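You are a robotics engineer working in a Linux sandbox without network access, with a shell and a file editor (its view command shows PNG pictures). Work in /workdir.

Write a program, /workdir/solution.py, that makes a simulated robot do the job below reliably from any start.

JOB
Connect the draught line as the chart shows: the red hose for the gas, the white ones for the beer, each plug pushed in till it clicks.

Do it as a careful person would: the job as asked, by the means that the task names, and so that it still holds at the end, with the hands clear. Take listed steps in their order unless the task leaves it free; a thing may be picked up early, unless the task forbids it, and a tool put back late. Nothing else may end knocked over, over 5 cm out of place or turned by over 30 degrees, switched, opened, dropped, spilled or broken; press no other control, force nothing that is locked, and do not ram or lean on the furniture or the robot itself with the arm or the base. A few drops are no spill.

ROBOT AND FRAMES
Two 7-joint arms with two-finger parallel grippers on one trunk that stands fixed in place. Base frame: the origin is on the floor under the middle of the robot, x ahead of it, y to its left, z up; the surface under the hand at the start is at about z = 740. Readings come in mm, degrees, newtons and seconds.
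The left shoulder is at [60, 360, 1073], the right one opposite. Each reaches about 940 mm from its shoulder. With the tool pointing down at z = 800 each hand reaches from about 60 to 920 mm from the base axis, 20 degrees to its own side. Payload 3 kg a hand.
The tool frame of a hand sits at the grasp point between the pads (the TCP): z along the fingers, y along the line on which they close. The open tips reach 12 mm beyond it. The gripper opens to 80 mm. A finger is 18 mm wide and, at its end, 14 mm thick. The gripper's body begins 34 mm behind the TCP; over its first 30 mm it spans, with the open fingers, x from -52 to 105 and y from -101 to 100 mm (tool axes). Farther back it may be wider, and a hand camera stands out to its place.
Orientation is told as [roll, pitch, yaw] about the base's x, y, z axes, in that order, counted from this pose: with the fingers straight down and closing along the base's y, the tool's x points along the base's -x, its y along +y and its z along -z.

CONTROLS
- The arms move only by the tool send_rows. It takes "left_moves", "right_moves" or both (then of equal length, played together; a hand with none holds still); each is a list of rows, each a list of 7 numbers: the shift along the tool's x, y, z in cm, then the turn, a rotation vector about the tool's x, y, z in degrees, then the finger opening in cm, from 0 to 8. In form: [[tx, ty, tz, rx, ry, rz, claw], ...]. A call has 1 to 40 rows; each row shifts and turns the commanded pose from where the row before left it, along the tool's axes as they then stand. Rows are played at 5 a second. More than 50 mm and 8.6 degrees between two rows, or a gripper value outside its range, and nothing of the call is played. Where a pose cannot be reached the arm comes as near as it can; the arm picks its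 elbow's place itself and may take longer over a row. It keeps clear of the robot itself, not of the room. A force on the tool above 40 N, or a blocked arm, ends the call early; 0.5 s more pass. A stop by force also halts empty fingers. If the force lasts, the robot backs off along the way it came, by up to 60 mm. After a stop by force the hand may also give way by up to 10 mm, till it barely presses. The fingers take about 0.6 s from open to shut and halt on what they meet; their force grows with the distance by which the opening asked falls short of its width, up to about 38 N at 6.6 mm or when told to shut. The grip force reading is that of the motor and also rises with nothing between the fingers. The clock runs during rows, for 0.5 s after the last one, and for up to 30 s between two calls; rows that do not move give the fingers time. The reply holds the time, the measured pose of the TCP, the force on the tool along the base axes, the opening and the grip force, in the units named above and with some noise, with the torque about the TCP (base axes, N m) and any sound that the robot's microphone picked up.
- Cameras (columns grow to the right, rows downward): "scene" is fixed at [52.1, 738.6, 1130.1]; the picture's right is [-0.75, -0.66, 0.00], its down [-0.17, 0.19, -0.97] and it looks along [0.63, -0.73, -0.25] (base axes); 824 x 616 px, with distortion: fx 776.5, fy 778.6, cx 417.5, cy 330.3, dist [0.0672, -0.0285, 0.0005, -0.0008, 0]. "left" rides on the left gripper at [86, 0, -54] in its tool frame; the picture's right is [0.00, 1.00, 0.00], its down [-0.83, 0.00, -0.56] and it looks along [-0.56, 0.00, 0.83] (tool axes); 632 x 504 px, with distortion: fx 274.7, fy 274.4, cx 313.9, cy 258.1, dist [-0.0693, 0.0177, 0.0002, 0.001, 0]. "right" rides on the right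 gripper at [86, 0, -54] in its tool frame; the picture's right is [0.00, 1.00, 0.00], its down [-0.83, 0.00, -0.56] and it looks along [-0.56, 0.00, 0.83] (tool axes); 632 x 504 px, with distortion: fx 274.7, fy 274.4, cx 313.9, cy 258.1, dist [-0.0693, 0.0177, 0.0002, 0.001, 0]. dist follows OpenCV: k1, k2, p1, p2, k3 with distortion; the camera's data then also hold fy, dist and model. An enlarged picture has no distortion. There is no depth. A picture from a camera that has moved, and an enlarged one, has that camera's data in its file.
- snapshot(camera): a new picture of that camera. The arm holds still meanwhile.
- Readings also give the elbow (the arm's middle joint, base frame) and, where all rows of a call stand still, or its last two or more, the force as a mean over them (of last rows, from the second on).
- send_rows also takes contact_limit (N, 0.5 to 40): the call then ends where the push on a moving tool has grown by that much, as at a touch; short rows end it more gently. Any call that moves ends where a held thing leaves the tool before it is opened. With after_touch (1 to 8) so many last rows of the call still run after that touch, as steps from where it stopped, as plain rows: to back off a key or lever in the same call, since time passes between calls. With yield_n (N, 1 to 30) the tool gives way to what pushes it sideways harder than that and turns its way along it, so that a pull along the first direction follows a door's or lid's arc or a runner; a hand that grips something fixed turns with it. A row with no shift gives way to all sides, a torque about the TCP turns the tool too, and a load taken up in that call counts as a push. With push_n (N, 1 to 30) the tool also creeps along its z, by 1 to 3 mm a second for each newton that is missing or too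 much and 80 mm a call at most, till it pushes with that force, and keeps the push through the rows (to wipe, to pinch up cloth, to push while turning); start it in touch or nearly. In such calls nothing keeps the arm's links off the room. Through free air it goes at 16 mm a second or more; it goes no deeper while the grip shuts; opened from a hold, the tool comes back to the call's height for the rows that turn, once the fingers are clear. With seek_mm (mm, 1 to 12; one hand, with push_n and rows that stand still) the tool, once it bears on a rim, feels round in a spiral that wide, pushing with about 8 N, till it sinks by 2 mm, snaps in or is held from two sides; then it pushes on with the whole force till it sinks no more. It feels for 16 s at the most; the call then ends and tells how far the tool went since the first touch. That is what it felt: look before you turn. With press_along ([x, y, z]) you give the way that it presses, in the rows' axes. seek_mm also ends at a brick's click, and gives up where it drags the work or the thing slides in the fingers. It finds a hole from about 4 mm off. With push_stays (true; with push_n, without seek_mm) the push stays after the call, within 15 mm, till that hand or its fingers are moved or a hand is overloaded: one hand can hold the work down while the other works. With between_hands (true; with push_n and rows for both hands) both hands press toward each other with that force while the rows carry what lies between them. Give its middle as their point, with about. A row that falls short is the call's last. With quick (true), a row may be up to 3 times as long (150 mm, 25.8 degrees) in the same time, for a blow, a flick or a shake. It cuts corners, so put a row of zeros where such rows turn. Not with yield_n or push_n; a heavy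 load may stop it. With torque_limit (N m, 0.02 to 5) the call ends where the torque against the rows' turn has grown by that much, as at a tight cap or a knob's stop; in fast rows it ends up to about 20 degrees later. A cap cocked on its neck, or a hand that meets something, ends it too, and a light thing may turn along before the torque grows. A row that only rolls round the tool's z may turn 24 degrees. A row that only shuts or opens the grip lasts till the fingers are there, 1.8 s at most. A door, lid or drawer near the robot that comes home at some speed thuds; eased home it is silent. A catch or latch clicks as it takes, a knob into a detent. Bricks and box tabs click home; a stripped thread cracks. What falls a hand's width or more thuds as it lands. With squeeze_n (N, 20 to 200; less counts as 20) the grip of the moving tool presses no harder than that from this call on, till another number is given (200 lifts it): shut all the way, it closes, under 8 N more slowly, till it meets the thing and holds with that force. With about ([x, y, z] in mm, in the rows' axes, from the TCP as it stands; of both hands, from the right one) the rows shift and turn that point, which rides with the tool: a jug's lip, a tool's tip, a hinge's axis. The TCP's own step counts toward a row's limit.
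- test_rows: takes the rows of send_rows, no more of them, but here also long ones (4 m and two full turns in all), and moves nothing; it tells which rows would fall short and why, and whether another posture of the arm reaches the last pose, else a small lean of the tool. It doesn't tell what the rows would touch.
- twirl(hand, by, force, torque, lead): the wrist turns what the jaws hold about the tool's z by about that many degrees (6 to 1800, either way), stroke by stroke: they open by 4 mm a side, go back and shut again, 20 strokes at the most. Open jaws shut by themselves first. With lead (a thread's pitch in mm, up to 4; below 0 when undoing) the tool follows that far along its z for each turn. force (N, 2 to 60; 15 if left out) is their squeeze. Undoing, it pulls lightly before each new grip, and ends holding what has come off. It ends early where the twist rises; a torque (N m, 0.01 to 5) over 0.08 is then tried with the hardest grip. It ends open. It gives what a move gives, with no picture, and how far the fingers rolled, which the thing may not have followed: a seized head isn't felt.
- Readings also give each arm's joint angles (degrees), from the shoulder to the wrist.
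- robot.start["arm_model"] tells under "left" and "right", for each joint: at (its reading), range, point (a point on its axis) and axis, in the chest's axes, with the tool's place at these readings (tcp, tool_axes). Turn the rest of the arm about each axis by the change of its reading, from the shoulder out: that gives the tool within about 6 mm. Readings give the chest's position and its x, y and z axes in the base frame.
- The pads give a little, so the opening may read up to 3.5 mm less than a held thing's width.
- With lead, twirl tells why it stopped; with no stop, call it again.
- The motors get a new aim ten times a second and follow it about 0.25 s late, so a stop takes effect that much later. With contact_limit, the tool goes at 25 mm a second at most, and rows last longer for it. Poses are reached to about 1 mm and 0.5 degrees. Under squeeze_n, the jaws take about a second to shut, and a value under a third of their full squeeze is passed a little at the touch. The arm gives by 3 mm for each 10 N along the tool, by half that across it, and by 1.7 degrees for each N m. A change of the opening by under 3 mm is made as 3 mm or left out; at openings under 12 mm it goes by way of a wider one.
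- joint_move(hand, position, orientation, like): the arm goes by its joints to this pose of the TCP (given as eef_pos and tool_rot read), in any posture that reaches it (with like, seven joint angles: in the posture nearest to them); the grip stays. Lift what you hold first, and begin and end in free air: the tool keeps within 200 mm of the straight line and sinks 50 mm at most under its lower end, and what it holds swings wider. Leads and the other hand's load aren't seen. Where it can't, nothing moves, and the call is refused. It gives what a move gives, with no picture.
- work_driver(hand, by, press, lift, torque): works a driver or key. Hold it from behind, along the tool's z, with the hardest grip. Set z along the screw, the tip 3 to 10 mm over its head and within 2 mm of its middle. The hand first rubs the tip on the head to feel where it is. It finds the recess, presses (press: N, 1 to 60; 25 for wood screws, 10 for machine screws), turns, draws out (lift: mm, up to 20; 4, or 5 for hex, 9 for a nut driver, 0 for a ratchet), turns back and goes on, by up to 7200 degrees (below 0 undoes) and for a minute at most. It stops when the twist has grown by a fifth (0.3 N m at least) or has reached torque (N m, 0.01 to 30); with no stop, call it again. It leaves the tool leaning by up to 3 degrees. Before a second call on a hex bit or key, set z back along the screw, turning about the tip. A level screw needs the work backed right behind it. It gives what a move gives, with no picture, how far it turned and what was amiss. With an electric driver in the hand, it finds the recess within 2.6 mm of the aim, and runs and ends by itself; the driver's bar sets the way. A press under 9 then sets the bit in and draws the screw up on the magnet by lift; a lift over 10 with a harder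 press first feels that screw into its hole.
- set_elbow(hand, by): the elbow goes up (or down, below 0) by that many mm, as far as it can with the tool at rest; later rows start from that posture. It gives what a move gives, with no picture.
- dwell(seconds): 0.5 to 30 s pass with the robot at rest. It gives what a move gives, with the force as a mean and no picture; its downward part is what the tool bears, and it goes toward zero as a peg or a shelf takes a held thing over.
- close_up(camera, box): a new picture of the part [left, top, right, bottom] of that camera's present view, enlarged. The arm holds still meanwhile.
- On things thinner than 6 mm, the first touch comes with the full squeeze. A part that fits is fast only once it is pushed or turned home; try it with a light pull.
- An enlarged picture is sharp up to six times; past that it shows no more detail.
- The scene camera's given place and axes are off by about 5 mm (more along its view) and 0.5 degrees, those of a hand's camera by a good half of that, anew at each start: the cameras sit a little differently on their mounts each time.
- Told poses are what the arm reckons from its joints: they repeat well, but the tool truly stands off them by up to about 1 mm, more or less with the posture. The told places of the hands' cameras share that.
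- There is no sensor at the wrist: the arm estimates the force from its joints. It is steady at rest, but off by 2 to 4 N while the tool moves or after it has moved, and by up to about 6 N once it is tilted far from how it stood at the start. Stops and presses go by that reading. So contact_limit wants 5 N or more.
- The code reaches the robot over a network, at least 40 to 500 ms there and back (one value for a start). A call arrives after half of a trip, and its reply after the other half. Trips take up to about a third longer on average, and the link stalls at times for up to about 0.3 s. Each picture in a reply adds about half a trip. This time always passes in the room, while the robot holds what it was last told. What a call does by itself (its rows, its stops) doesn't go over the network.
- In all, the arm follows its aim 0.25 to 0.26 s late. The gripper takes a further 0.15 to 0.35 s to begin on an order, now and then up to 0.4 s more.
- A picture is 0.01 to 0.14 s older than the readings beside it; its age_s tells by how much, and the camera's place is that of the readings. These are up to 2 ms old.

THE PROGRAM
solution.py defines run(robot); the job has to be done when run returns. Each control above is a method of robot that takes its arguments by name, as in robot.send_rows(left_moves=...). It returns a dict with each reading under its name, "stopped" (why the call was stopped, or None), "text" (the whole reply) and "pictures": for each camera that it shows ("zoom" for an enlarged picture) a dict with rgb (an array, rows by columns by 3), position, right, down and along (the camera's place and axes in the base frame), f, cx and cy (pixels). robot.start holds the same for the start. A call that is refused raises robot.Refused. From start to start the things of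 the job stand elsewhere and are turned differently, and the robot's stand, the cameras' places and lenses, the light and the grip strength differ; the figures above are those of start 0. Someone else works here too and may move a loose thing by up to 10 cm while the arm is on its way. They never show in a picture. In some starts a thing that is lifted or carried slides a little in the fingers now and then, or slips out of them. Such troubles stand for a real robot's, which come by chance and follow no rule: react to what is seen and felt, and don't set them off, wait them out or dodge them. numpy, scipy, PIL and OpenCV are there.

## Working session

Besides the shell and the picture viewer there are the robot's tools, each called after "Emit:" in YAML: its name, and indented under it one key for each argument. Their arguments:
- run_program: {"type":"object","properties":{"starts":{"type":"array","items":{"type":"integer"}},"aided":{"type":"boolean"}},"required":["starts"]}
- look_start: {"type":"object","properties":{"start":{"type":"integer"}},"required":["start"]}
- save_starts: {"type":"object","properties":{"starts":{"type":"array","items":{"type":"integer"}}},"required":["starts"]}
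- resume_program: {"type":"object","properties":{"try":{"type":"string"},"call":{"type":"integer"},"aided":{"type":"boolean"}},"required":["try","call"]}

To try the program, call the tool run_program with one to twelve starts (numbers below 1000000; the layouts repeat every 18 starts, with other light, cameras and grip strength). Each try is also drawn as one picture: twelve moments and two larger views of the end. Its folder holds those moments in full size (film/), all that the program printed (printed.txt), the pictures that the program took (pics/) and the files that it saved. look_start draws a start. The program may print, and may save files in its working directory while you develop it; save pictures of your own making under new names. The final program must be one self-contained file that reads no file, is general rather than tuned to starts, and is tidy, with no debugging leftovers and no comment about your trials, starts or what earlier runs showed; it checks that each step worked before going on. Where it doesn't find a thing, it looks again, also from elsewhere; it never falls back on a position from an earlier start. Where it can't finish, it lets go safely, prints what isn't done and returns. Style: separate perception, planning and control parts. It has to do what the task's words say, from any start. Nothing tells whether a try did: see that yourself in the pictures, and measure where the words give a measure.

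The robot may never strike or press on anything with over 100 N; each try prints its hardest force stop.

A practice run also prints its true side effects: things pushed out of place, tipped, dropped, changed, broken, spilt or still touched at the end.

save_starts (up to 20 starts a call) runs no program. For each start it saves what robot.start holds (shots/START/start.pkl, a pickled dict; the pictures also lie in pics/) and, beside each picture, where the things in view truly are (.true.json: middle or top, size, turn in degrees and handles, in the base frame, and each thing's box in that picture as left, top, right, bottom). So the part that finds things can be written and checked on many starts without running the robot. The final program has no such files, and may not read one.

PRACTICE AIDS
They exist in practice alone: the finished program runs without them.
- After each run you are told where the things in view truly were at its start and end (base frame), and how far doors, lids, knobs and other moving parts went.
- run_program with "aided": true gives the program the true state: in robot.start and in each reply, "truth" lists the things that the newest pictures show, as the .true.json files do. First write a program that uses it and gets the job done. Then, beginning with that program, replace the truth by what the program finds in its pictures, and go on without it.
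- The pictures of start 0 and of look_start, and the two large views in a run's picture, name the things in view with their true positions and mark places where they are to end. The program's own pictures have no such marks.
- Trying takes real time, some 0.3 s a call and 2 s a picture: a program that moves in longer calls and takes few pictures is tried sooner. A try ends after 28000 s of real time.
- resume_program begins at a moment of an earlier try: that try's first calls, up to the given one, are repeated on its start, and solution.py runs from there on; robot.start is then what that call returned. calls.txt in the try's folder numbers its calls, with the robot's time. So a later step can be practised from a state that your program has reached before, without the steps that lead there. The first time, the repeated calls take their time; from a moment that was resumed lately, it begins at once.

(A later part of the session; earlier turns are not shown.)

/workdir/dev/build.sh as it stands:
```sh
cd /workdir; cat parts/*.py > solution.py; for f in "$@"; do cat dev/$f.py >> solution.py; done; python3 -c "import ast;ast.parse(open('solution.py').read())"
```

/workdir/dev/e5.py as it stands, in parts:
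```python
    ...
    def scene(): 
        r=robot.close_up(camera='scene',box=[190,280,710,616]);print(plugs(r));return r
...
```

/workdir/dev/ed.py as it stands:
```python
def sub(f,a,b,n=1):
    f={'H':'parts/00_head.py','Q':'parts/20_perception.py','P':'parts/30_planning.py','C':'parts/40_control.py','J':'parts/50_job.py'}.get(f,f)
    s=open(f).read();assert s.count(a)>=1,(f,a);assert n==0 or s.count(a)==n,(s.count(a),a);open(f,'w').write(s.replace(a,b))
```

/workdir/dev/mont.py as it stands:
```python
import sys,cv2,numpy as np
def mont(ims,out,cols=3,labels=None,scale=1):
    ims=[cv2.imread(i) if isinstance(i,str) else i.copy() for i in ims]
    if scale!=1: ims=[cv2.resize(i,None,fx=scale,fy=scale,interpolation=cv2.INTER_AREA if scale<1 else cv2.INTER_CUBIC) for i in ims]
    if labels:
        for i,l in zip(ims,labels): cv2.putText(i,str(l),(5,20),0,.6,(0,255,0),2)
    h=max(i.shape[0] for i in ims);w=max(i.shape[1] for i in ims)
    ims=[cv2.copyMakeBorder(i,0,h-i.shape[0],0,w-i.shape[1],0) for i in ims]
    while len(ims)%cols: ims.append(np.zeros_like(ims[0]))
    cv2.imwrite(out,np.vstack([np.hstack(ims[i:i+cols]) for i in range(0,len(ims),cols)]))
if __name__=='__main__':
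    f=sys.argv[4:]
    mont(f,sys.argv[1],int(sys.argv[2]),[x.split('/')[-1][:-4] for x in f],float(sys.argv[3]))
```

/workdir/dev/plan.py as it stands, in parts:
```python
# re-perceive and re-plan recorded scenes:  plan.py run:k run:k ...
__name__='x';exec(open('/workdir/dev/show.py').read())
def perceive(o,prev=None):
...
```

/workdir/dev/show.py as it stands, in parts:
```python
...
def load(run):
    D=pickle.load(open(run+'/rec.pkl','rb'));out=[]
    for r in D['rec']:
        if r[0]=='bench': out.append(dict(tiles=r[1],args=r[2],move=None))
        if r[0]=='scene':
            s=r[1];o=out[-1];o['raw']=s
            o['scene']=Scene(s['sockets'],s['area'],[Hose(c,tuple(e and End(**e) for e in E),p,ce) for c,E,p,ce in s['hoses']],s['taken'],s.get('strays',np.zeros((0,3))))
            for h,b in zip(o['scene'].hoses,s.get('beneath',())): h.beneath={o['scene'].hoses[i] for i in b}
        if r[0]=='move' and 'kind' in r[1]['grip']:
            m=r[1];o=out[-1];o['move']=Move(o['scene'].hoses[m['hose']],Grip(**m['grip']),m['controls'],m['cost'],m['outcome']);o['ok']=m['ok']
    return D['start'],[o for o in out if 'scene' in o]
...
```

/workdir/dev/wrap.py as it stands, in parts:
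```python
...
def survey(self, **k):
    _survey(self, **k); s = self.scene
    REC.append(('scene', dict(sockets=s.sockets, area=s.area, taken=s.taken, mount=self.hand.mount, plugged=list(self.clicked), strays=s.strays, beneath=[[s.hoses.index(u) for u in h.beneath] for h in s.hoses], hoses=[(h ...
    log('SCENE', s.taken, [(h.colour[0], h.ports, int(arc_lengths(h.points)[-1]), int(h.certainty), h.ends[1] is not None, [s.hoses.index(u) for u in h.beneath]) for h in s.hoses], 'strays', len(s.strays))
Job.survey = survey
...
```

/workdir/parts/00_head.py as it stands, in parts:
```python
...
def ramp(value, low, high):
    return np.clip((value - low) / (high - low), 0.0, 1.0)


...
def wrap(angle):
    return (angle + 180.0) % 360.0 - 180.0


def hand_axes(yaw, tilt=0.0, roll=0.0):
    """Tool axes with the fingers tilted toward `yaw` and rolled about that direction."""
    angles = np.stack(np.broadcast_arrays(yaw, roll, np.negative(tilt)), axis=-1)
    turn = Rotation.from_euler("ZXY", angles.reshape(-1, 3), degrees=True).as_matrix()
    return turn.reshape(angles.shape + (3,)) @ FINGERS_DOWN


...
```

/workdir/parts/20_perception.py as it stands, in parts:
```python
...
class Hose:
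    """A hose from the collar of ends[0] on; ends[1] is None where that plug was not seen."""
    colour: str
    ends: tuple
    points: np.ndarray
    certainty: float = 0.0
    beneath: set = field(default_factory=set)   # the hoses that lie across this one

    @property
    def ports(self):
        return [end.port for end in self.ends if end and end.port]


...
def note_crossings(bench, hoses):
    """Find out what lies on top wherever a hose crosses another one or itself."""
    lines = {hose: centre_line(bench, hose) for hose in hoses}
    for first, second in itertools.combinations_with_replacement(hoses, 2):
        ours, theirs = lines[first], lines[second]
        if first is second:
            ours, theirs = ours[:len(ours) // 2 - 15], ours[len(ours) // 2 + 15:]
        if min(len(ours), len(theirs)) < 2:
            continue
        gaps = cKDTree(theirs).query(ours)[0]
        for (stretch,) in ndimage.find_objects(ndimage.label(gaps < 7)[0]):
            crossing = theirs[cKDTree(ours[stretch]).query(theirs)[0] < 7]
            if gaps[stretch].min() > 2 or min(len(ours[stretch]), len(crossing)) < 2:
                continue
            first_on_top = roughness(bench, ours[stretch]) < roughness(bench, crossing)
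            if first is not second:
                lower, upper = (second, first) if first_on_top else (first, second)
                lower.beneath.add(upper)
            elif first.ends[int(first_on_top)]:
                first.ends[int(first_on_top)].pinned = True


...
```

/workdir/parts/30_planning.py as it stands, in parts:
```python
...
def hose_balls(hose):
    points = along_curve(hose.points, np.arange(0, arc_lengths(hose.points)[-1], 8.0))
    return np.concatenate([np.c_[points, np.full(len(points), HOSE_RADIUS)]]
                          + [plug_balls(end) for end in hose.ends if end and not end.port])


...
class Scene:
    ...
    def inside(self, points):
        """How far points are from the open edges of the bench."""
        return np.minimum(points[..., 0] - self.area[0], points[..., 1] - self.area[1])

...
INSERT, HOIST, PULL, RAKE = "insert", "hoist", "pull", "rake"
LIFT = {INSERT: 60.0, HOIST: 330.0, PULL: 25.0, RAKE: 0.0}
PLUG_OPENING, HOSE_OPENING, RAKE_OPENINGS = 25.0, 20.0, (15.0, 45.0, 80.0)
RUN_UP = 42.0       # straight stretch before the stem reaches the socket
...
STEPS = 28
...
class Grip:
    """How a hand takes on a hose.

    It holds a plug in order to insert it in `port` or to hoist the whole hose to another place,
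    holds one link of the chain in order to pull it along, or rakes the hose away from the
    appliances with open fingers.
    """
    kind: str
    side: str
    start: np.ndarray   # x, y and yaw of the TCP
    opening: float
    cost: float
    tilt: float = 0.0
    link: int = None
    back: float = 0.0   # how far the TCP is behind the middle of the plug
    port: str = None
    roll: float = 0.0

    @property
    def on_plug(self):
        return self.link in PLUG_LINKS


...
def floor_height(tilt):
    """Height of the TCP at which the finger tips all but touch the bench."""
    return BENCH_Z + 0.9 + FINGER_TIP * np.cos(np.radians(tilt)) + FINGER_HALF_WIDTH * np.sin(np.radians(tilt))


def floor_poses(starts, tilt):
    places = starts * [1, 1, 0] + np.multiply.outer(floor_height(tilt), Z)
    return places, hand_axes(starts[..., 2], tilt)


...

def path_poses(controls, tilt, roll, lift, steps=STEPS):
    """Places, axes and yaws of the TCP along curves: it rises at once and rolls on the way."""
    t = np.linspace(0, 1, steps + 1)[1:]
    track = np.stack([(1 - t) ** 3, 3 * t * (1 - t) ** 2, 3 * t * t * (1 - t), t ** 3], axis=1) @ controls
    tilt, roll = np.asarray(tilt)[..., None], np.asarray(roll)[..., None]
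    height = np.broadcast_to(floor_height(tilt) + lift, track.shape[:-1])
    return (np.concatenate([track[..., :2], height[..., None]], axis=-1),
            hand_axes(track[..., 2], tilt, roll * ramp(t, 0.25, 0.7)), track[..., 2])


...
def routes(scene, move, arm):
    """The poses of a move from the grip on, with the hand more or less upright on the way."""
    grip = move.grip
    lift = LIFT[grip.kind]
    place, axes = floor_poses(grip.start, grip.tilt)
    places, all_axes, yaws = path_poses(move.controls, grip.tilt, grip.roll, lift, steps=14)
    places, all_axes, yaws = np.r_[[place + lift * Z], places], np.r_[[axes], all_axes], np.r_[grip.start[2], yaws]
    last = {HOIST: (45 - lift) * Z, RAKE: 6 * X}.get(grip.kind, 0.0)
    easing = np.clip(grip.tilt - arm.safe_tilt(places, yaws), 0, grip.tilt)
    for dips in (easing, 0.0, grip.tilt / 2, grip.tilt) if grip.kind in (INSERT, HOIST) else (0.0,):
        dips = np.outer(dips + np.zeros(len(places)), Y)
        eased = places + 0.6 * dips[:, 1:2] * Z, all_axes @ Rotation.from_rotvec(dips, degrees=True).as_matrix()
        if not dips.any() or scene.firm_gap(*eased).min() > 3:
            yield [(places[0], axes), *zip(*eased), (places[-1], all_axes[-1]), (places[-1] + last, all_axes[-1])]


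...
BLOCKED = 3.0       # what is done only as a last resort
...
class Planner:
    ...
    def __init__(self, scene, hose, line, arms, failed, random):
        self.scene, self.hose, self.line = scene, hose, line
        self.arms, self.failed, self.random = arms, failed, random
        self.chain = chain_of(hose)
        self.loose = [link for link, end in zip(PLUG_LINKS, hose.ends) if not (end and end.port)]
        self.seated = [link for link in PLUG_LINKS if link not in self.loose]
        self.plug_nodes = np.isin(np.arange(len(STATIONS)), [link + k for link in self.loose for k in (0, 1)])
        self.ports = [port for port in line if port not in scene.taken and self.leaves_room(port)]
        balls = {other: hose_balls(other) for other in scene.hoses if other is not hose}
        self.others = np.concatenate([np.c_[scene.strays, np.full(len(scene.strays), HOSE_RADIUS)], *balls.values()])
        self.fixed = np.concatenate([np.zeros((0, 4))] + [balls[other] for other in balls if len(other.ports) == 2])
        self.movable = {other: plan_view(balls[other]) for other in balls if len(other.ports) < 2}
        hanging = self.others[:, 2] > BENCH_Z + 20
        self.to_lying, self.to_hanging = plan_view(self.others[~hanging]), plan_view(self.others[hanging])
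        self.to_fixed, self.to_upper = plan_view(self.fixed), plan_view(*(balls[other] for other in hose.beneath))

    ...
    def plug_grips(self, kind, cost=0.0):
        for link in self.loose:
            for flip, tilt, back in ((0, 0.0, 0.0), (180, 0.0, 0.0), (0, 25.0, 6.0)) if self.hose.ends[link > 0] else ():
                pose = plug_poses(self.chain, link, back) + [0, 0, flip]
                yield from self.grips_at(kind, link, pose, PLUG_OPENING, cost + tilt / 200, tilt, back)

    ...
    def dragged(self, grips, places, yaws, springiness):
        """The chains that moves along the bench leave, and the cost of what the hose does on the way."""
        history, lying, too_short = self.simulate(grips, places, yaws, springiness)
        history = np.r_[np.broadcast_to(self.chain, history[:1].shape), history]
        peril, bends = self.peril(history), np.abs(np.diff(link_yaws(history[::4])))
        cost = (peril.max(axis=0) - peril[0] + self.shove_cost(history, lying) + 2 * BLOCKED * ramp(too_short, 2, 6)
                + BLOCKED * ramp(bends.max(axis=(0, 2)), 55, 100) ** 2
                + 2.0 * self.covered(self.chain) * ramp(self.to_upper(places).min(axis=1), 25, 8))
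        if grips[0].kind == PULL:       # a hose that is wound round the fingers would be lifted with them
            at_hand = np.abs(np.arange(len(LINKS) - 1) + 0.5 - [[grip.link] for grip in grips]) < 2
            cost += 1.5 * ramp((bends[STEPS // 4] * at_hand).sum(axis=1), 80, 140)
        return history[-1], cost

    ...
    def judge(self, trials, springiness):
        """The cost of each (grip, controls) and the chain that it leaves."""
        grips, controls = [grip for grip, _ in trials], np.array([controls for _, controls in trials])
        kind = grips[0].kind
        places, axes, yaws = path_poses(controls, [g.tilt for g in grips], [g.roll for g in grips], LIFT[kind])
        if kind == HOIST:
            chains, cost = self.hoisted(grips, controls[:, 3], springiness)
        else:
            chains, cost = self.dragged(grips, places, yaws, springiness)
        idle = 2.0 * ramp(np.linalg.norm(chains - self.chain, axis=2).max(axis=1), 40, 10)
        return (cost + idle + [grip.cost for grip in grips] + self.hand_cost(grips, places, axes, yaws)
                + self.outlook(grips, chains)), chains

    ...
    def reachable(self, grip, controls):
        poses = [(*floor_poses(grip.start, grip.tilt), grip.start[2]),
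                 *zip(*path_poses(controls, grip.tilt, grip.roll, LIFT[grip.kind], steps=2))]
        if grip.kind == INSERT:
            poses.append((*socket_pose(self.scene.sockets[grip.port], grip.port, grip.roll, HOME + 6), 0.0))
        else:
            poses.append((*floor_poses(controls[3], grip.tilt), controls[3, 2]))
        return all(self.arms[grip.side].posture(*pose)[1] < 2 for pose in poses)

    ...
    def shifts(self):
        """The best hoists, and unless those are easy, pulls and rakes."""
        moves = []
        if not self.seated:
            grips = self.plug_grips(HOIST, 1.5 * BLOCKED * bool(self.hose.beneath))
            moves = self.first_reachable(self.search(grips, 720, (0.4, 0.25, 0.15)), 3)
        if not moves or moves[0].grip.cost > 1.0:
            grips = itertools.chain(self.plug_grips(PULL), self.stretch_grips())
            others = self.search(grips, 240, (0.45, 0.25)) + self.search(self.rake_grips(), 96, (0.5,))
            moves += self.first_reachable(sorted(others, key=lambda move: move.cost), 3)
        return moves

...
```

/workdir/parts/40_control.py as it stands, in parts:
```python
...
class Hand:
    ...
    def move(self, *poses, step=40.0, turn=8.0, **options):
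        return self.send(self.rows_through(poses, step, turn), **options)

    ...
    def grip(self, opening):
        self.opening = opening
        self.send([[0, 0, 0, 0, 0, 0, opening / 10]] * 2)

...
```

View /workdir/view/m.png

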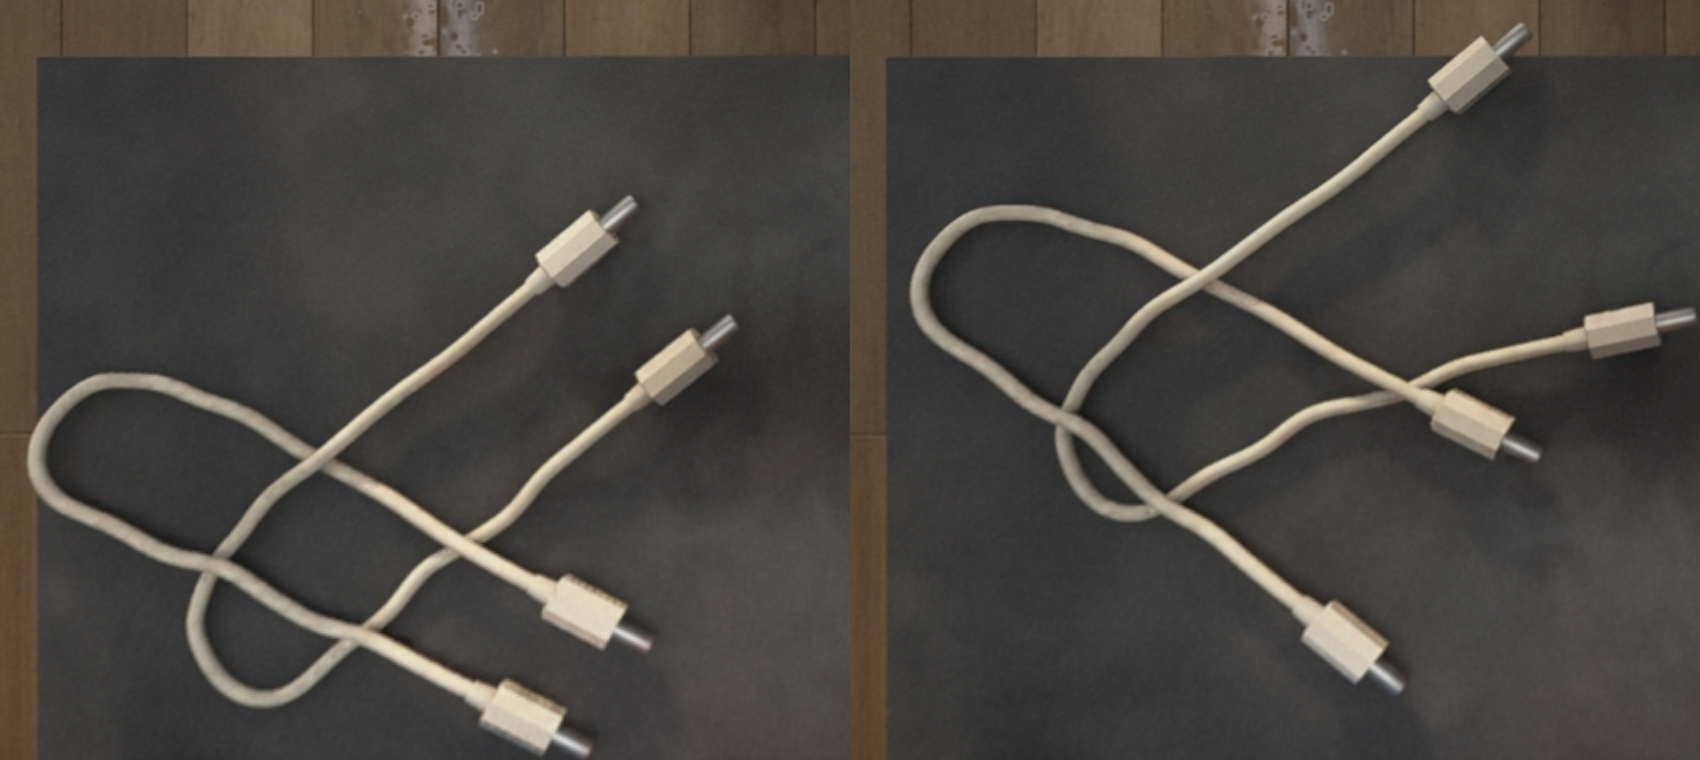

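```bash
cd /workdir && export OMP_NUM_THREADS=1 && python3 - <<'E'
exec(open('/workdir/dev/ed.py').read())
sub('Q','''    beneath: set = field(default_factory=set)   # the hoses that lie across this one''','''    beneath: Counter = field(default_factory=Counter)   # the hoses that lie across this one, and how often''')
sub('Q','lower.beneath.add(upper)','lower.beneath[upper] += 1')
sub('P','''    roll: float = 0.0

    @property''','''    roll: float = 0.0
    arch: float = 0.0   # how much higher the hand goes half way

    @property''')
sub('P','''def path_poses(controls, tilt, roll, lift, steps=STEPS):
    """Places, axes and yaws of the TCP along curves: it rises at once and rolls on the way."""
    t = np.linspace(0, 1, steps + 1)[1:]
    track = np.stack([(1 - t) ** 3, 3 * t * (1 - t) ** 2, 3 * t * t * (1 - t), t ** 3], axis=1) @ controls
    tilt, roll = np.asarray(tilt)[..., None], np.asarray(roll)[..., None]
    height = np.broadcast_to(floor_height(tilt) + lift, track.shape[:-1])
    return (np.concatenate([track[..., :2], height[..., None]], axis=-1),
            hand_axes(track[..., 2], tilt, roll * ramp(t, 0.25, 0.7)), track[..., 2])
''','''def path_poses(grips, controls, steps=STEPS):
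    """Places, axes and yaws of the TCP along a curve for each grip: it rises at once and rolls on the way."""
    t = np.linspace(0, 1, steps + 1)[1:]
    track = np.stack([(1 - t) ** 3, 3 * t * (1 - t) ** 2, 3 * t * t * (1 - t), t ** 3], axis=1) @ controls
    tilt, roll, lift, arch = np.transpose([(g.tilt, g.roll, LIFT[g.kind], g.arch) for g in grips])[..., None]
    height = floor_height(tilt) + lift + arch * np.sin(np.pi * t)
    return np.dstack([track[..., :2], height]), hand_axes(track[..., 2], tilt, roll * ramp(t, 0.25, 0.7)), track[..., 2]


def path_of(grip, controls, steps):
    return [part[0] for part in path_poses([grip], controls[None], steps)]
''')
sub('P','path_poses(move.controls, grip.tilt, grip.roll, lift, steps=14)','path_of(grip, move.controls, 14)')
sub('P','path_poses(controls, [g.tilt for g in grips], [g.roll for g in grips], LIFT[kind])','path_poses(grips, controls)')
sub('P','''        poses = [(*floor_poses(grip.start, grip.tilt), grip.start[2]),
                 *zip(*path_poses(controls, grip.tilt, grip.roll, LIFT[grip.kind], steps=2))]''','''        poses = [(*floor_poses(grip.start, grip.tilt), grip.start[2]), *zip(*path_of(grip, controls, 2))]''')
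sub('P','''            grips = self.plug_grips(HOIST, 1.5 * BLOCKED * bool(self.hose.beneath))
''','''            caught = self.hose.beneath or None in self.hose.ends or self.scene.inside(self.chain).min() < -40
            cost = sum(0.7 * times + BLOCKED * (other not in self.linked) for other, times in self.hose.beneath.items())
            grips = [replace(grip, arch=ARCH * bool(caught)) for grip in self.plug_grips(HOIST, cost)]
''')
sub('P','''        balls = {other: hose_balls(other) for other in scene.hoses if other is not hose}
''','''        self.linked = [other for other in hose.beneath if hose in other.beneath and not other.ports]
        balls = {other: hose_balls(other) for other in scene.hoses if other is not hose}
''')
sub('P','''        if grips[0].kind == PULL:       # a hose''','''        cost += BLOCKED * len(self.linked)
        if grips[0].kind == PULL:       # a hose''')
sub('P','''PLUG_OPENING, HOSE''','''ARCH = 150.0        # a hose that is caught on another one or on an edge is hoisted so much higher
PLUG_OPENING, HOSE''')
sub('dev/wrap.py','beneath=[[s.hoses.index(u) for u in h.beneath] for h in s.hoses]','beneath=[[s.hoses.index(u) for u in h.beneath.elements()] for h in s.hoses]')
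sub('dev/wrap.py','[s.hoses.index(u) for u in h.beneath]) for','[s.hoses.index(u) for u in h.beneath.elements()]) for')
sub('dev/show.py',"h.beneath={o['scene'].hoses[i] for i in b}","h.beneath=Counter(o['scene'].hoses[i] for i in b)")
E
grep -n "path_poses" dev/*.py; cat dev/plan.py; cat dev/ex.py; sed -n 20,40p dev/lib.py
```

```text
dev/cal.py:22:    pl,ax,yw=path_poses(np.array([m.controls]*K),[g.tilt]*K,[g.roll]*K,LIFT[g.kind])
dev/lib.py:22:    g=m.grip;pl,ax,yw=path_poses(m.controls,g.tilt,g.roll,LIFT[g.kind])
dev/plan.py:21:    g=m.grip;G=[g];pl,ax,yw=path_poses(m.controls[None],[g.tilt],[g.roll],LIFT[g.kind])
dev/sim.py:34:        g=m.grip;cv2.polylines(im,[px(path_poses(m.controls,0,0,0)[0])],False,(0,255,255),1);cv2.circle(im,px(g.start[None])[0].tolist(),3,(0,255,255),-1);cv2.polylines(im,[px(m.outcome)],False,(255,100,255),1)
dev/sim.py:44:        P=Planner(sc,m.hose,[],arms,[],R);pl,ax,yw=path_poses(m.controls[None],[g.tilt],[g.roll],LIFT[g.kind])
dev/t16.py:13:    m=c['m'];g=m.grip;cv2.polylines(im,[px(path_poses(m.controls,0,0,0)[0])],False,(0,255,255),1)
dev/t22.py:6:        g=m.grip;G=[g]*3;pl,ax,yw=path_poses(np.array([m.controls]*3),[g.tilt]*3,[g.roll]*3,60.)
# re-perceive and re-plan recorded scenes:  plan.py run:k run:k ...
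__name__='x';exec(open('/workdir/dev/show.py').read())
def perceive(o,prev=None):
    b=bench_of(o);s=o['scene'];seated=[seated_end(p,s.sockets[p]) for p in s.taken];H=[]
    for colour in("red","white"):
        ends=[e for e in seated if COLOUR_OF[e.port]==colour]+find_plugs(b,colour,seated)
        H+=trace_hoses(b,colour,ends,s.area,prev.hoses if prev else [])
    note_crossings(b,H);return b,Scene(s.sockets,s.area,H,s.taken,find_strays(b,H,s.area))
def replan(a,seed=0):
    run,k=a.split(':');k=int(k);st,O=load('runs/'+run);arms={s:Arm(st,s) for s in('left','right')}
    b,sc=perceive(O[k],O[k-1]['scene'] if k else None);t=time.time()
    m=choose_move(sc,arms,[],Counter(),np.random.default_rng(seed))
    print(a,'beneath',[[sc.hoses.index(u) for u in h.beneath] for h in sc.hoses],'strays',len(sc.strays),m and (m.grip.kind,sc.hoses.index(m.hose),m.grip.tilt,m.grip.opening,round(m.cost,1)),'%.0fs'%(time.time()-t))
    im=draw(b,sc.hoses,[e for h in sc.hoses for e in h.ends if e],sc.area)
    for u in b.pixel(sc.strays).astype(int).tolist() if len(sc.strays) else (): cv2.circle(im,u,2,(0,128,255),-1)
    if m: im[:60]=0;draw_move(b,im,m);im[40:70]=im[5:35]
    cv2.putText(im,a,(560,62),0,.6,(0,255,255),2);return im[40:]
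if sys.argv[0].endswith('plan.py'):
    ims=[replan(a) for a in sys.argv[1:]];n=len(ims);mont(ims,'view/m.png',2 if n<=4 else 3,scale=1 if n<=4 else .7)
def breakdown(P,m):
    g=m.grip;G=[g];pl,ax,yw=path_poses(m.controls[None],[g.tilt],[g.roll],LIFT[g.kind])
    ch,c=P.hoisted(G,m.controls[None,3],1.0) if g.kind==HOIST else P.dragged(G,pl,yw,1.0)
    d=dict(grip=g.cost,hand=P.hand_cost(G,pl,ax,yw)[0],hose=c[0],peril=P.peril(ch)[0],outlook=np.ravel(P.outlook(G,ch))[0])
    if g.kind!=INSERT and type(P) is Planner: d['sequel']=P.sequel_cost(m)
    return '%s %s L%s %.1f: '%(g.kind,g.port or '',g.link,m.cost)+' '.join('%s %.1f'%kv for kv in d.items())
def explain(a):
    run,k=a.split(':');k=int(k);st,O=load('runs/'+run);arms={s:Arm(st,s) for s in('left','right')}
    b,sc=perceive(O[k],O[k-1]['scene'] if k else None);print(a)
    for h,line,delay in open_tasks(sc):
        f=[float('%.1f'%fencing(sc,line,chain_of(o))) for o in sc.hoses if o is not h and not o.ports]
        print(' hose',sc.hoses.index(h),line,delay,'fence',f)
        if sum(f)+delay>16: continue
        P=Planner(sc,h,line,arms,[],np.random.default_rng(0))
        for m in P.insertions()+P.shifts()[::3]: print('    ',breakdown(P,m))
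exec(open('/workdir/dev/plan.py').read())
for a in sys.argv[1:]: explain(a)
def draw_move(b,im,m):
    px=lambda P:np.int32(b.pixel(np.c_[P[:,:2],np.full(len(P),745.)]).round())
    g=m.grip;pl,ax,yw=path_poses(m.controls,g.tilt,g.roll,LIFT[g.kind])
    cv2.polylines(im,[px(np.r_[[g.start[:2]],pl[:,:2]])],False,(0,255,255) if g.port else (255,255,0),1)
    for p,y in list(zip(pl,yw))[3::7]+[(np.r_[g.start[:2],0],g.start[2])]:
        q=px(np.array([p,p+16*heading(y)]));cv2.arrowedLine(im,q[0].tolist(),q[1].tolist(),(0,255,255),1,tipLength=.4)
    cv2.polylines(im,[px(m.outcome)],False,(255,120,255),2)
    cv2.putText(im,'%s %s %.2f (%.2f)'%(g.side,g.port or g.kind,m.cost,g.cost),(10,25),0,.6,(0,255,0),2)
    return im
```

```bash
cd /workdir && export OMP_NUM_THREADS=1 && sed -i 's/path_poses(m.controls,g.tilt,g.roll,LIFT\[g.kind\])/path_of(g,m.controls,STEPS)/' dev/lib.py && sed -i 's/path_poses(m.controls\[None\],\[g.tilt\],\[g.roll\],LIFT\[g.kind\])/path_poses([g],m.controls[None])/' dev/plan.py && sed -i 's/for u in h.beneath\] for h in sc.hoses/for u in h.beneath.elements()] for h in sc.hoses/' dev/plan.py && python3 dev/plan.py 021_start46:0 021_start46:2 021_start46:13 021_start46:27
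```

```text
021_start46:0 beneath [[], [3, 3, 3], [], [1]] strays 0 ('hoist', 0, 0.0, 25.0, np.float64(10.4)) 2s
021_start46:2 beneath [[], [], [3, 3, 3], [2]] strays 0 ('hoist', 0, 0.0, 25.0, np.float64(10.4)) 2s
021_start46:13 beneath [[], [0, 0], [3, 3, 3], [2]] strays 0 ('pull', 2, 0.0, 25.0, np.float64(13.3)) 16s
021_start46:27 beneath [[], [3], [0, 0], [], []] strays 0 ('hoist', 3, 0.0, 25.0, np.float64(8.4)) 3s
```

View /workdir/view/m.png

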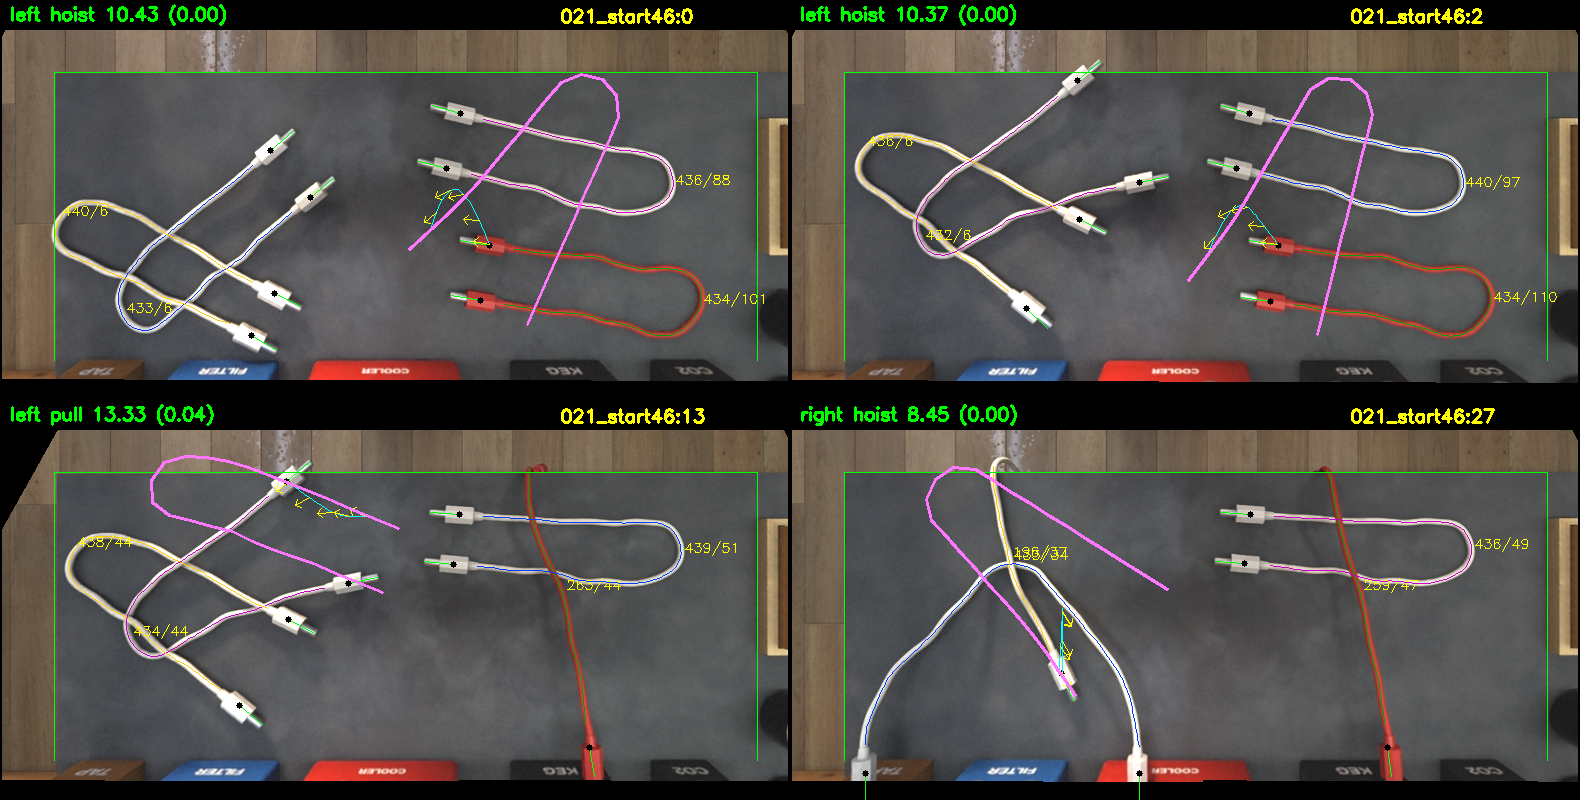

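```bash
cd /workdir && sh dev/build.sh wrap
```

```text
(no output)
```

Emit:
run_program:
  starts: [64,54,60,61,62,71]

```text
start 64: the program ran to its end; ended at 1103 s after 414 calls; force stops 1, the hardest at 40 N; side effects: beer plug a on the floor; beer plug b on the floor; picture: runs/027_start64/film.png
truly, at the start (base frame, mm): red hose middle [722.0, 279.0, 744.0]; hose plug middle [672.0, 154.0, 748.0], turned -6.0 degrees; hose plug middle [728.0, 145.0, 748.0], turned -6.0 degrees; white hose middle [600.0, 247.0, 744.0]; hose plug middle [542.0, 125.0, 748.0], turned -10.0 degrees; hose plug middle [596.0, 112.0, 748.0], turned -9.0 degrees; white hose middle [685.0, -181.0, 747.0]; hose plug middle [724.0, -52.0, 749.0], turned -40.0 degrees; hose plug middle [766.0, -77.0, 749.0], turned -53.0 degrees; white hose middle [684.0, -136.0, 746.0]; hose plug middle [576.0, -55.0, 749.0], turned -49.0 degrees; hose plug middle [623.0, -16.0, 748.0], turned 49.0 degrees; notched divider middle [615.0, 445.0, 780.0], turned 0.0 degrees; stubby bottle middle [747.0, 457.0, 824.0], turned -15.0 degrees; thumb nut middle [562.0, 530.0, 747.0], turned -90.0 degrees; locking peg middle [617.0, 546.0, 749.0], turned -90.0 degrees
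truly, at the end (base frame, mm): red hose middle [651.0, 301.0, 771.0]; hose plug middle [779.0, 249.0, 792.0], turned -89.0 degrees; hose plug middle [779.0, 350.0, 792.0], turned -89.0 degrees; white hose middle [659.0, -18.0, 769.0]; hose plug middle [779.0, -124.0, 792.0], turned -88.0 degrees; hose plug middle [779.0, 87.0, 792.0], turned -146.0 degrees; white hose middle [664.0, -97.0, 768.0]; hose plug middle [779.0, 23.0, 792.0], turned -58.0 degrees; hose plug middle [779.0, -220.0, 792.0], turned -61.0 degrees; white hose middle [342.0, -118.0, 5.0]; hose plug middle [454.0, -15.0, 9.0], turned -121.0 degrees; hose plug middle [280.0, 25.0, 9.0], turned -80.0 degrees; thumb nut middle [562.0, 530.0, 747.0], turned -90.0 degrees; notched divider middle [615.0, 445.0, 780.0], turned 0.0 degrees; thumb nut middle [562.0, 585.0, 747.0], turned -90.0 degrees
Not done: KEG BEER to FILTER IN
hIIphp!ppppIIIpII!I!h!p!I!h! cpu 209

start 54: the program ran to its end; ended at 703 s after 286 calls; force stops 1, the hardest at 42 N; side effects: none; picture: runs/027_start54/film.png
truly, at the start (base frame, mm): red hose middle [642.0, 176.0, 744.0]; hose plug middle [573.0, 66.0, 748.0], turned -22.0 degrees; hose plug middle [622.0, 40.0, 748.0], turned -19.0 degrees; white hose middle [482.0, 223.0, 744.0]; hose plug middle [448.0, 93.0, 748.0], turned 1.0 degrees; hose plug middle [504.0, 90.0, 748.0], turned 1.0 degrees; white hose middle [599.0, -208.0, 744.0]; hose plug middle [579.0, -75.0, 748.0], turned 0.0 degrees; hose plug middle [635.0, -79.0, 748.0], turned 0.0 degrees; white hose middle [491.0, -154.0, 744.0]; hose plug middle [476.0, -20.0, 748.0], turned -2.0 degrees; hose plug middle [532.0, -26.0, 748.0], turned -2.0 degrees; stubby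 bottle middle [647.0, 407.0, 824.0], turned -15.0 degrees; notched divider middle [515.0, 395.0, 780.0], turned 0.0 degrees; stubby bottle middle [647.0, 493.0, 824.0], turned -40.0 degrees; stubby bottle middle [733.0, 407.0, 824.0], turned -65.0 degrees
truly, at the end (base frame, mm): red hose middle [552.0, 239.0, 769.0]; hose plug middle [679.0, 199.0, 792.0], turned -92.0 degrees; hose plug middle [679.0, 300.0, 792.0], turned -90.0 degrees; white hose middle [569.0, 13.0, 774.0]; hose plug middle [679.0, -126.0, 792.0], turned -79.0 degrees; hose plug middle [679.0, 151.0, 792.0], turned -110.0 degrees; white hose middle [565.0, -148.0, 768.0]; hose plug middle [679.0, -27.0, 792.0], turned -91.0 degrees; hose plug middle [679.0, -270.0, 792.0], turned -65.0 degrees; white hose middle [560.0, -68.0, 769.0]; hose plug middle [679.0, 37.0, 792.0], turned -89.0 degrees; hose plug middle [679.0, -174.0, 792.0], turned -175.0 degrees; notched divider middle [515.0, 395.0, 780.0], turned 0.0 degrees; locking peg middle [517.0, 496.0, 749.0], turned -90.0 degrees; locking peg middle [565.0, 512.0, 749.0], turned -90.0 degrees; stubby bottle middle [647.0, 493.0, 824.0], turned -40.0 degrees
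All four lines are connected.
hIIhIIpIIII cpu 54

start 60: the program ran to its end; ended at 1081 s after 461 calls; force stops 0; side effects: none; picture: runs/027_start60/film.png
truly, at the start (base frame, mm): red hose middle [481.0, 192.0, 744.0]; hose plug middle [532.0, 68.0, 748.0], turned 38.0 degrees; hose plug middle [578.0, 100.0, 748.0], turned 39.0 degrees; white hose middle [477.0, 340.0, 745.0]; hose plug middle [469.0, 219.0, 748.0], turned -92.0 degrees; hose plug middle [534.0, 215.0, 748.0], turned -6.0 degrees; white hose middle [604.0, -114.0, 744.0]; hose plug middle [550.0, -4.0, 748.0], turned 35.0 degrees; hose plug middle [599.0, 24.0, 748.0], turned 37.0 degrees; white hose middle [439.0, -168.0, 744.0]; hose plug middle [383.0, -45.0, 748.0], turned 16.0 degrees; hose plug middle [438.0, -34.0, 748.0], turned 16.0 degrees; stubby bottle middle [597.0, 457.0, 824.0], turned -15.0 degrees; stubby bottle middle [683.0, 457.0, 824.0], turned -65.0 degrees; notched divider middle [465.0, 445.0, 780.0], turned 0.0 degrees; mini keg middle [790.0, 225.0, 805.0], turned 0.0 degrees
truly, at the end (base frame, mm): red hose middle [501.0, 300.0, 769.0]; hose plug middle [629.0, 249.0, 792.0], turned -118.0 degrees; hose plug middle [629.0, 350.0, 792.0], turned -89.0 degrees; white hose middle [520.0, 55.0, 774.0]; hose plug middle [629.0, -76.0, 792.0], turned -103.0 degrees; hose plug middle [629.0, 201.0, 792.0], turned -99.0 degrees; white hose middle [516.0, -87.0, 768.0]; hose plug middle [629.0, 23.0, 792.0], turned 88.0 degrees; hose plug middle [629.0, -220.0, 792.0], turned -90.0 degrees; white hose middle [510.0, -18.0, 768.0]; hose plug middle [629.0, 87.0, 792.0], turned -86.0 degrees; hose plug middle [629.0, -124.0, 792.0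], turned -49.0 degrees; notched divider middle [465.0, 445.0, 780.0], turned 0.0 degrees; locking peg middle [467.0, 546.0, 749.0], turned -90.0 degrees; stubby bottle middle [597.0, 457.0, 824.0], turned -15.0 degrees; stubby bottle middle [597.0, 543.0, 824.0], turned -40.0 degrees
All four lines are connected.
rh!hIIpppIIhpI!IIhI!hhIpI cpu 146

start 61: the program ran to its end; ended at 642 s after 297 calls; force stops 1, the hardest at 40 N; side effects: none; picture: runs/027_start61/film.png
truly, at the start (base frame, mm): red hose middle [679.0, 256.0, 744.0]; hose plug middle [653.0, 124.0, 748.0], turned 4.0 degrees; hose plug middle [709.0, 125.0, 748.0], turned 4.0 degrees; white hose middle [488.0, 384.0, 744.0]; hose plug middle [513.0, 252.0, 748.0], turned 27.0 degrees; hose plug middle [565.0, 273.0, 748.0], turned 27.0 degrees; white hose middle [598.0, -89.0, 747.0]; hose plug middle [624.0, 42.0, 749.0], turned -157.0 degrees; hose plug middle [667.0, 25.0, 748.0], turned 158.0 degrees; white hose middle [543.0, -95.0, 744.0]; hose plug middle [518.0, 37.0, 748.0], turned 7.0 degrees; hose plug middle [561.0, 35.0, 748.0], turned 12.0 degrees; notched divider middle [565.0, 495.0, 780.0], turned 0.0 degrees; stubby bottle middle [697.0, 507.0, 824.0], turned -15.0 degrees; stubby bottle middle [697.0, 593.0, 824.0], turned -40.0 degrees; stubby bottle middle [783.0, 507.0, 824.0], turned -65.0 degrees
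truly, at the end (base frame, mm): red hose middle [601.0, 350.0, 770.0]; hose plug middle [729.0, 299.0, 792.0], turned -92.0 degrees; hose plug middle [729.0, 400.0, 792.0], turned -90.0 degrees; white hose middle [619.0, 113.0, 774.0]; hose plug middle [729.0, -26.0, 792.0], turned -131.0 degrees; hose plug middle [729.0, 251.0, 792.0], turned 93.0 degrees; white hose middle [615.0, -48.0, 768.0]; hose plug middle [729.0, 73.0, 792.0], turned -75.0 degrees; hose plug middle [729.0, -170.0, 792.0], turned 70.0 degrees; white hose middle [610.0, 32.0, 769.0]; hose plug middle [729.0, 137.0, 792.0], turned -83.0 degrees; hose plug middle [729.0, -74.0, 792.0], turned -82.0 degrees; notched divider middle [565.0, 495.0, 780.0], turned 0.0 degrees; thumb nut middle [512.0, 580.0, 747.0], turned -90.0 degrees; thumb nut middle [512.0, 635.0, 747.0], turned -90.0 degrees; locking peg middle [567.0, 596.0, 749.0], turned -90.0 degrees
All four lines are connected.
IIrhIIpIIpII cpu 53

start 62: the program ran to its end; ended at 675 s after 329 calls; force stops 0; side effects: none; picture: runs/027_start62/film.png
truly, at the start (base frame, mm): red hose middle [601.0, 175.0, 744.0]; hose plug middle [621.0, 43.0, 748.0], turned 24.0 degrees; hose plug middle [673.0, 62.0, 748.0], turned 24.0 degrees; white hose middle [490.0, 173.0, 744.0]; hose plug middle [500.0, 39.0, 748.0], turned 20.0 degrees; hose plug middle [554.0, 54.0, 748.0], turned 20.0 degrees; white hose middle [672.0, -203.0, 744.0]; hose plug middle [655.0, -69.0, 748.0], turned -1.0 degrees; hose plug middle [711.0, -74.0, 748.0], turned -1.0 degrees; white hose middle [577.0, -169.0, 744.0]; hose plug middle [550.0, -37.0, 748.0], turned 4.0 degrees; hose plug middle [606.0, -38.0, 748.0], turned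 3.0 degrees; notched divider middle [565.0, 345.0, 780.0], turned 0.0 degrees; stubby bottle middle [697.0, 357.0, 824.0], turned -15.0 degrees
truly, at the end (base frame, mm): red hose middle [601.0, 200.0, 770.0]; hose plug middle [729.0, 149.0, 792.0], turned -81.0 degrees; hose plug middle [729.0, 250.0, 792.0], turned -90.0 degrees; white hose middle [619.0, -37.0, 774.0]; hose plug middle [729.0, -176.0, 792.0], turned 105.0 degrees; hose plug middle [729.0, 101.0, 792.0], turned 89.0 degrees; white hose middle [615.0, -198.0, 768.0]; hose plug middle [729.0, -77.0, 792.0], turned -84.0 degrees; hose plug middle [729.0, -320.0, 792.0], turned 64.0 degrees; white hose middle [610.0, -118.0, 769.0]; hose plug middle [729.0, -13.0, 792.0], turned -88.0 degrees; hose plug middle [729.0, -224.0, 792.0], turned 25.0 degrees; thumb nut middle [512.0, 485.0, 747.0], turned -90.0 degrees; thumb nut middle [512.0, 430.0, 747.0], turned -90.0 degrees; notched divider middle [565.0, 345.0, 780.0], turned 0.0 degrees; locking peg middle [567.0, 446.0, 749.0], turned -90.0 degrees
All four lines are connected.
hIpIhrpIIIIpII cpu 63

start 71: the program ran to its end; ended at 659 s after 296 calls; force stops 0; side effects: none; picture: runs/027_start71/film.png
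truly, at the start (base frame, mm): red hose middle [586.0, 163.0, 744.0]; hose plug middle [527.0, 43.0, 748.0], turned -11.0 degrees; hose plug middle [582.0, 29.0, 748.0], turned -10.0 degrees; white hose middle [447.0, 218.0, 744.0]; hose plug middle [392.0, 96.0, 748.0], turned -9.0 degrees; hose plug middle [446.0, 84.0, 748.0], turned -9.0 degrees; white hose middle [468.0, -176.0, 746.0]; hose plug middle [524.0, -53.0, 748.0], turned -35.0 degrees; hose plug middle [569.0, -88.0, 748.0], turned -28.0 degrees; white hose middle [413.0, -193.0, 745.0]; hose plug middle [401.0, -58.0, 748.0], turned 0.0 degrees; hose plug middle [446.0, -66.0, 749.0], turned -89.0 degrees; stubby bottle middle [597.0, 407.0, 824.0], turned -15.0 degrees; stubby bottle middle [683.0, 407.0, 824.0], turned -65.0 degrees; mini keg middle [790.0, 175.0, 805.0], turned 0.0 degrees; notched divider middle [465.0, 395.0, 780.0], turned 0.0 degrees
truly, at the end (base frame, mm): red hose middle [501.0, 250.0, 770.0]; hose plug middle [629.0, 199.0, 792.0], turned -91.0 degrees; hose plug middle [629.0, 300.0, 792.0], turned -89.0 degrees; white hose middle [519.0, 13.0, 774.0]; hose plug middle [629.0, -126.0, 792.0], turned -85.0 degrees; hose plug middle [629.0, 151.0, 792.0], turned -108.0 degrees; white hose middle [515.0, -148.0, 768.0]; hose plug middle [629.0, -27.0, 792.0], turned -69.0 degrees; hose plug middle [629.0, -270.0, 792.0], turned 44.0 degrees; white hose middle [510.0, -68.0, 769.0]; hose plug middle [629.0, 37.0, 792.0], turned -91.0 degrees; hose plug middle [629.0, -174.0, 792.0], turned -72.0 degrees; notched divider middle [465.0, 395.0, 780.0], turned 0.0 degrees; thumb nut middle [412.0, 480.0, 747.0], turned -90.0 degrees; thumb nut middle [412.0, 535.0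, 747.0], turned -90.0 degrees; locking peg middle [467.0, 496.0, 749.0], turned -90.0 degrees
All four lines are connected.
hIIhpIIII!III cpu 71
```

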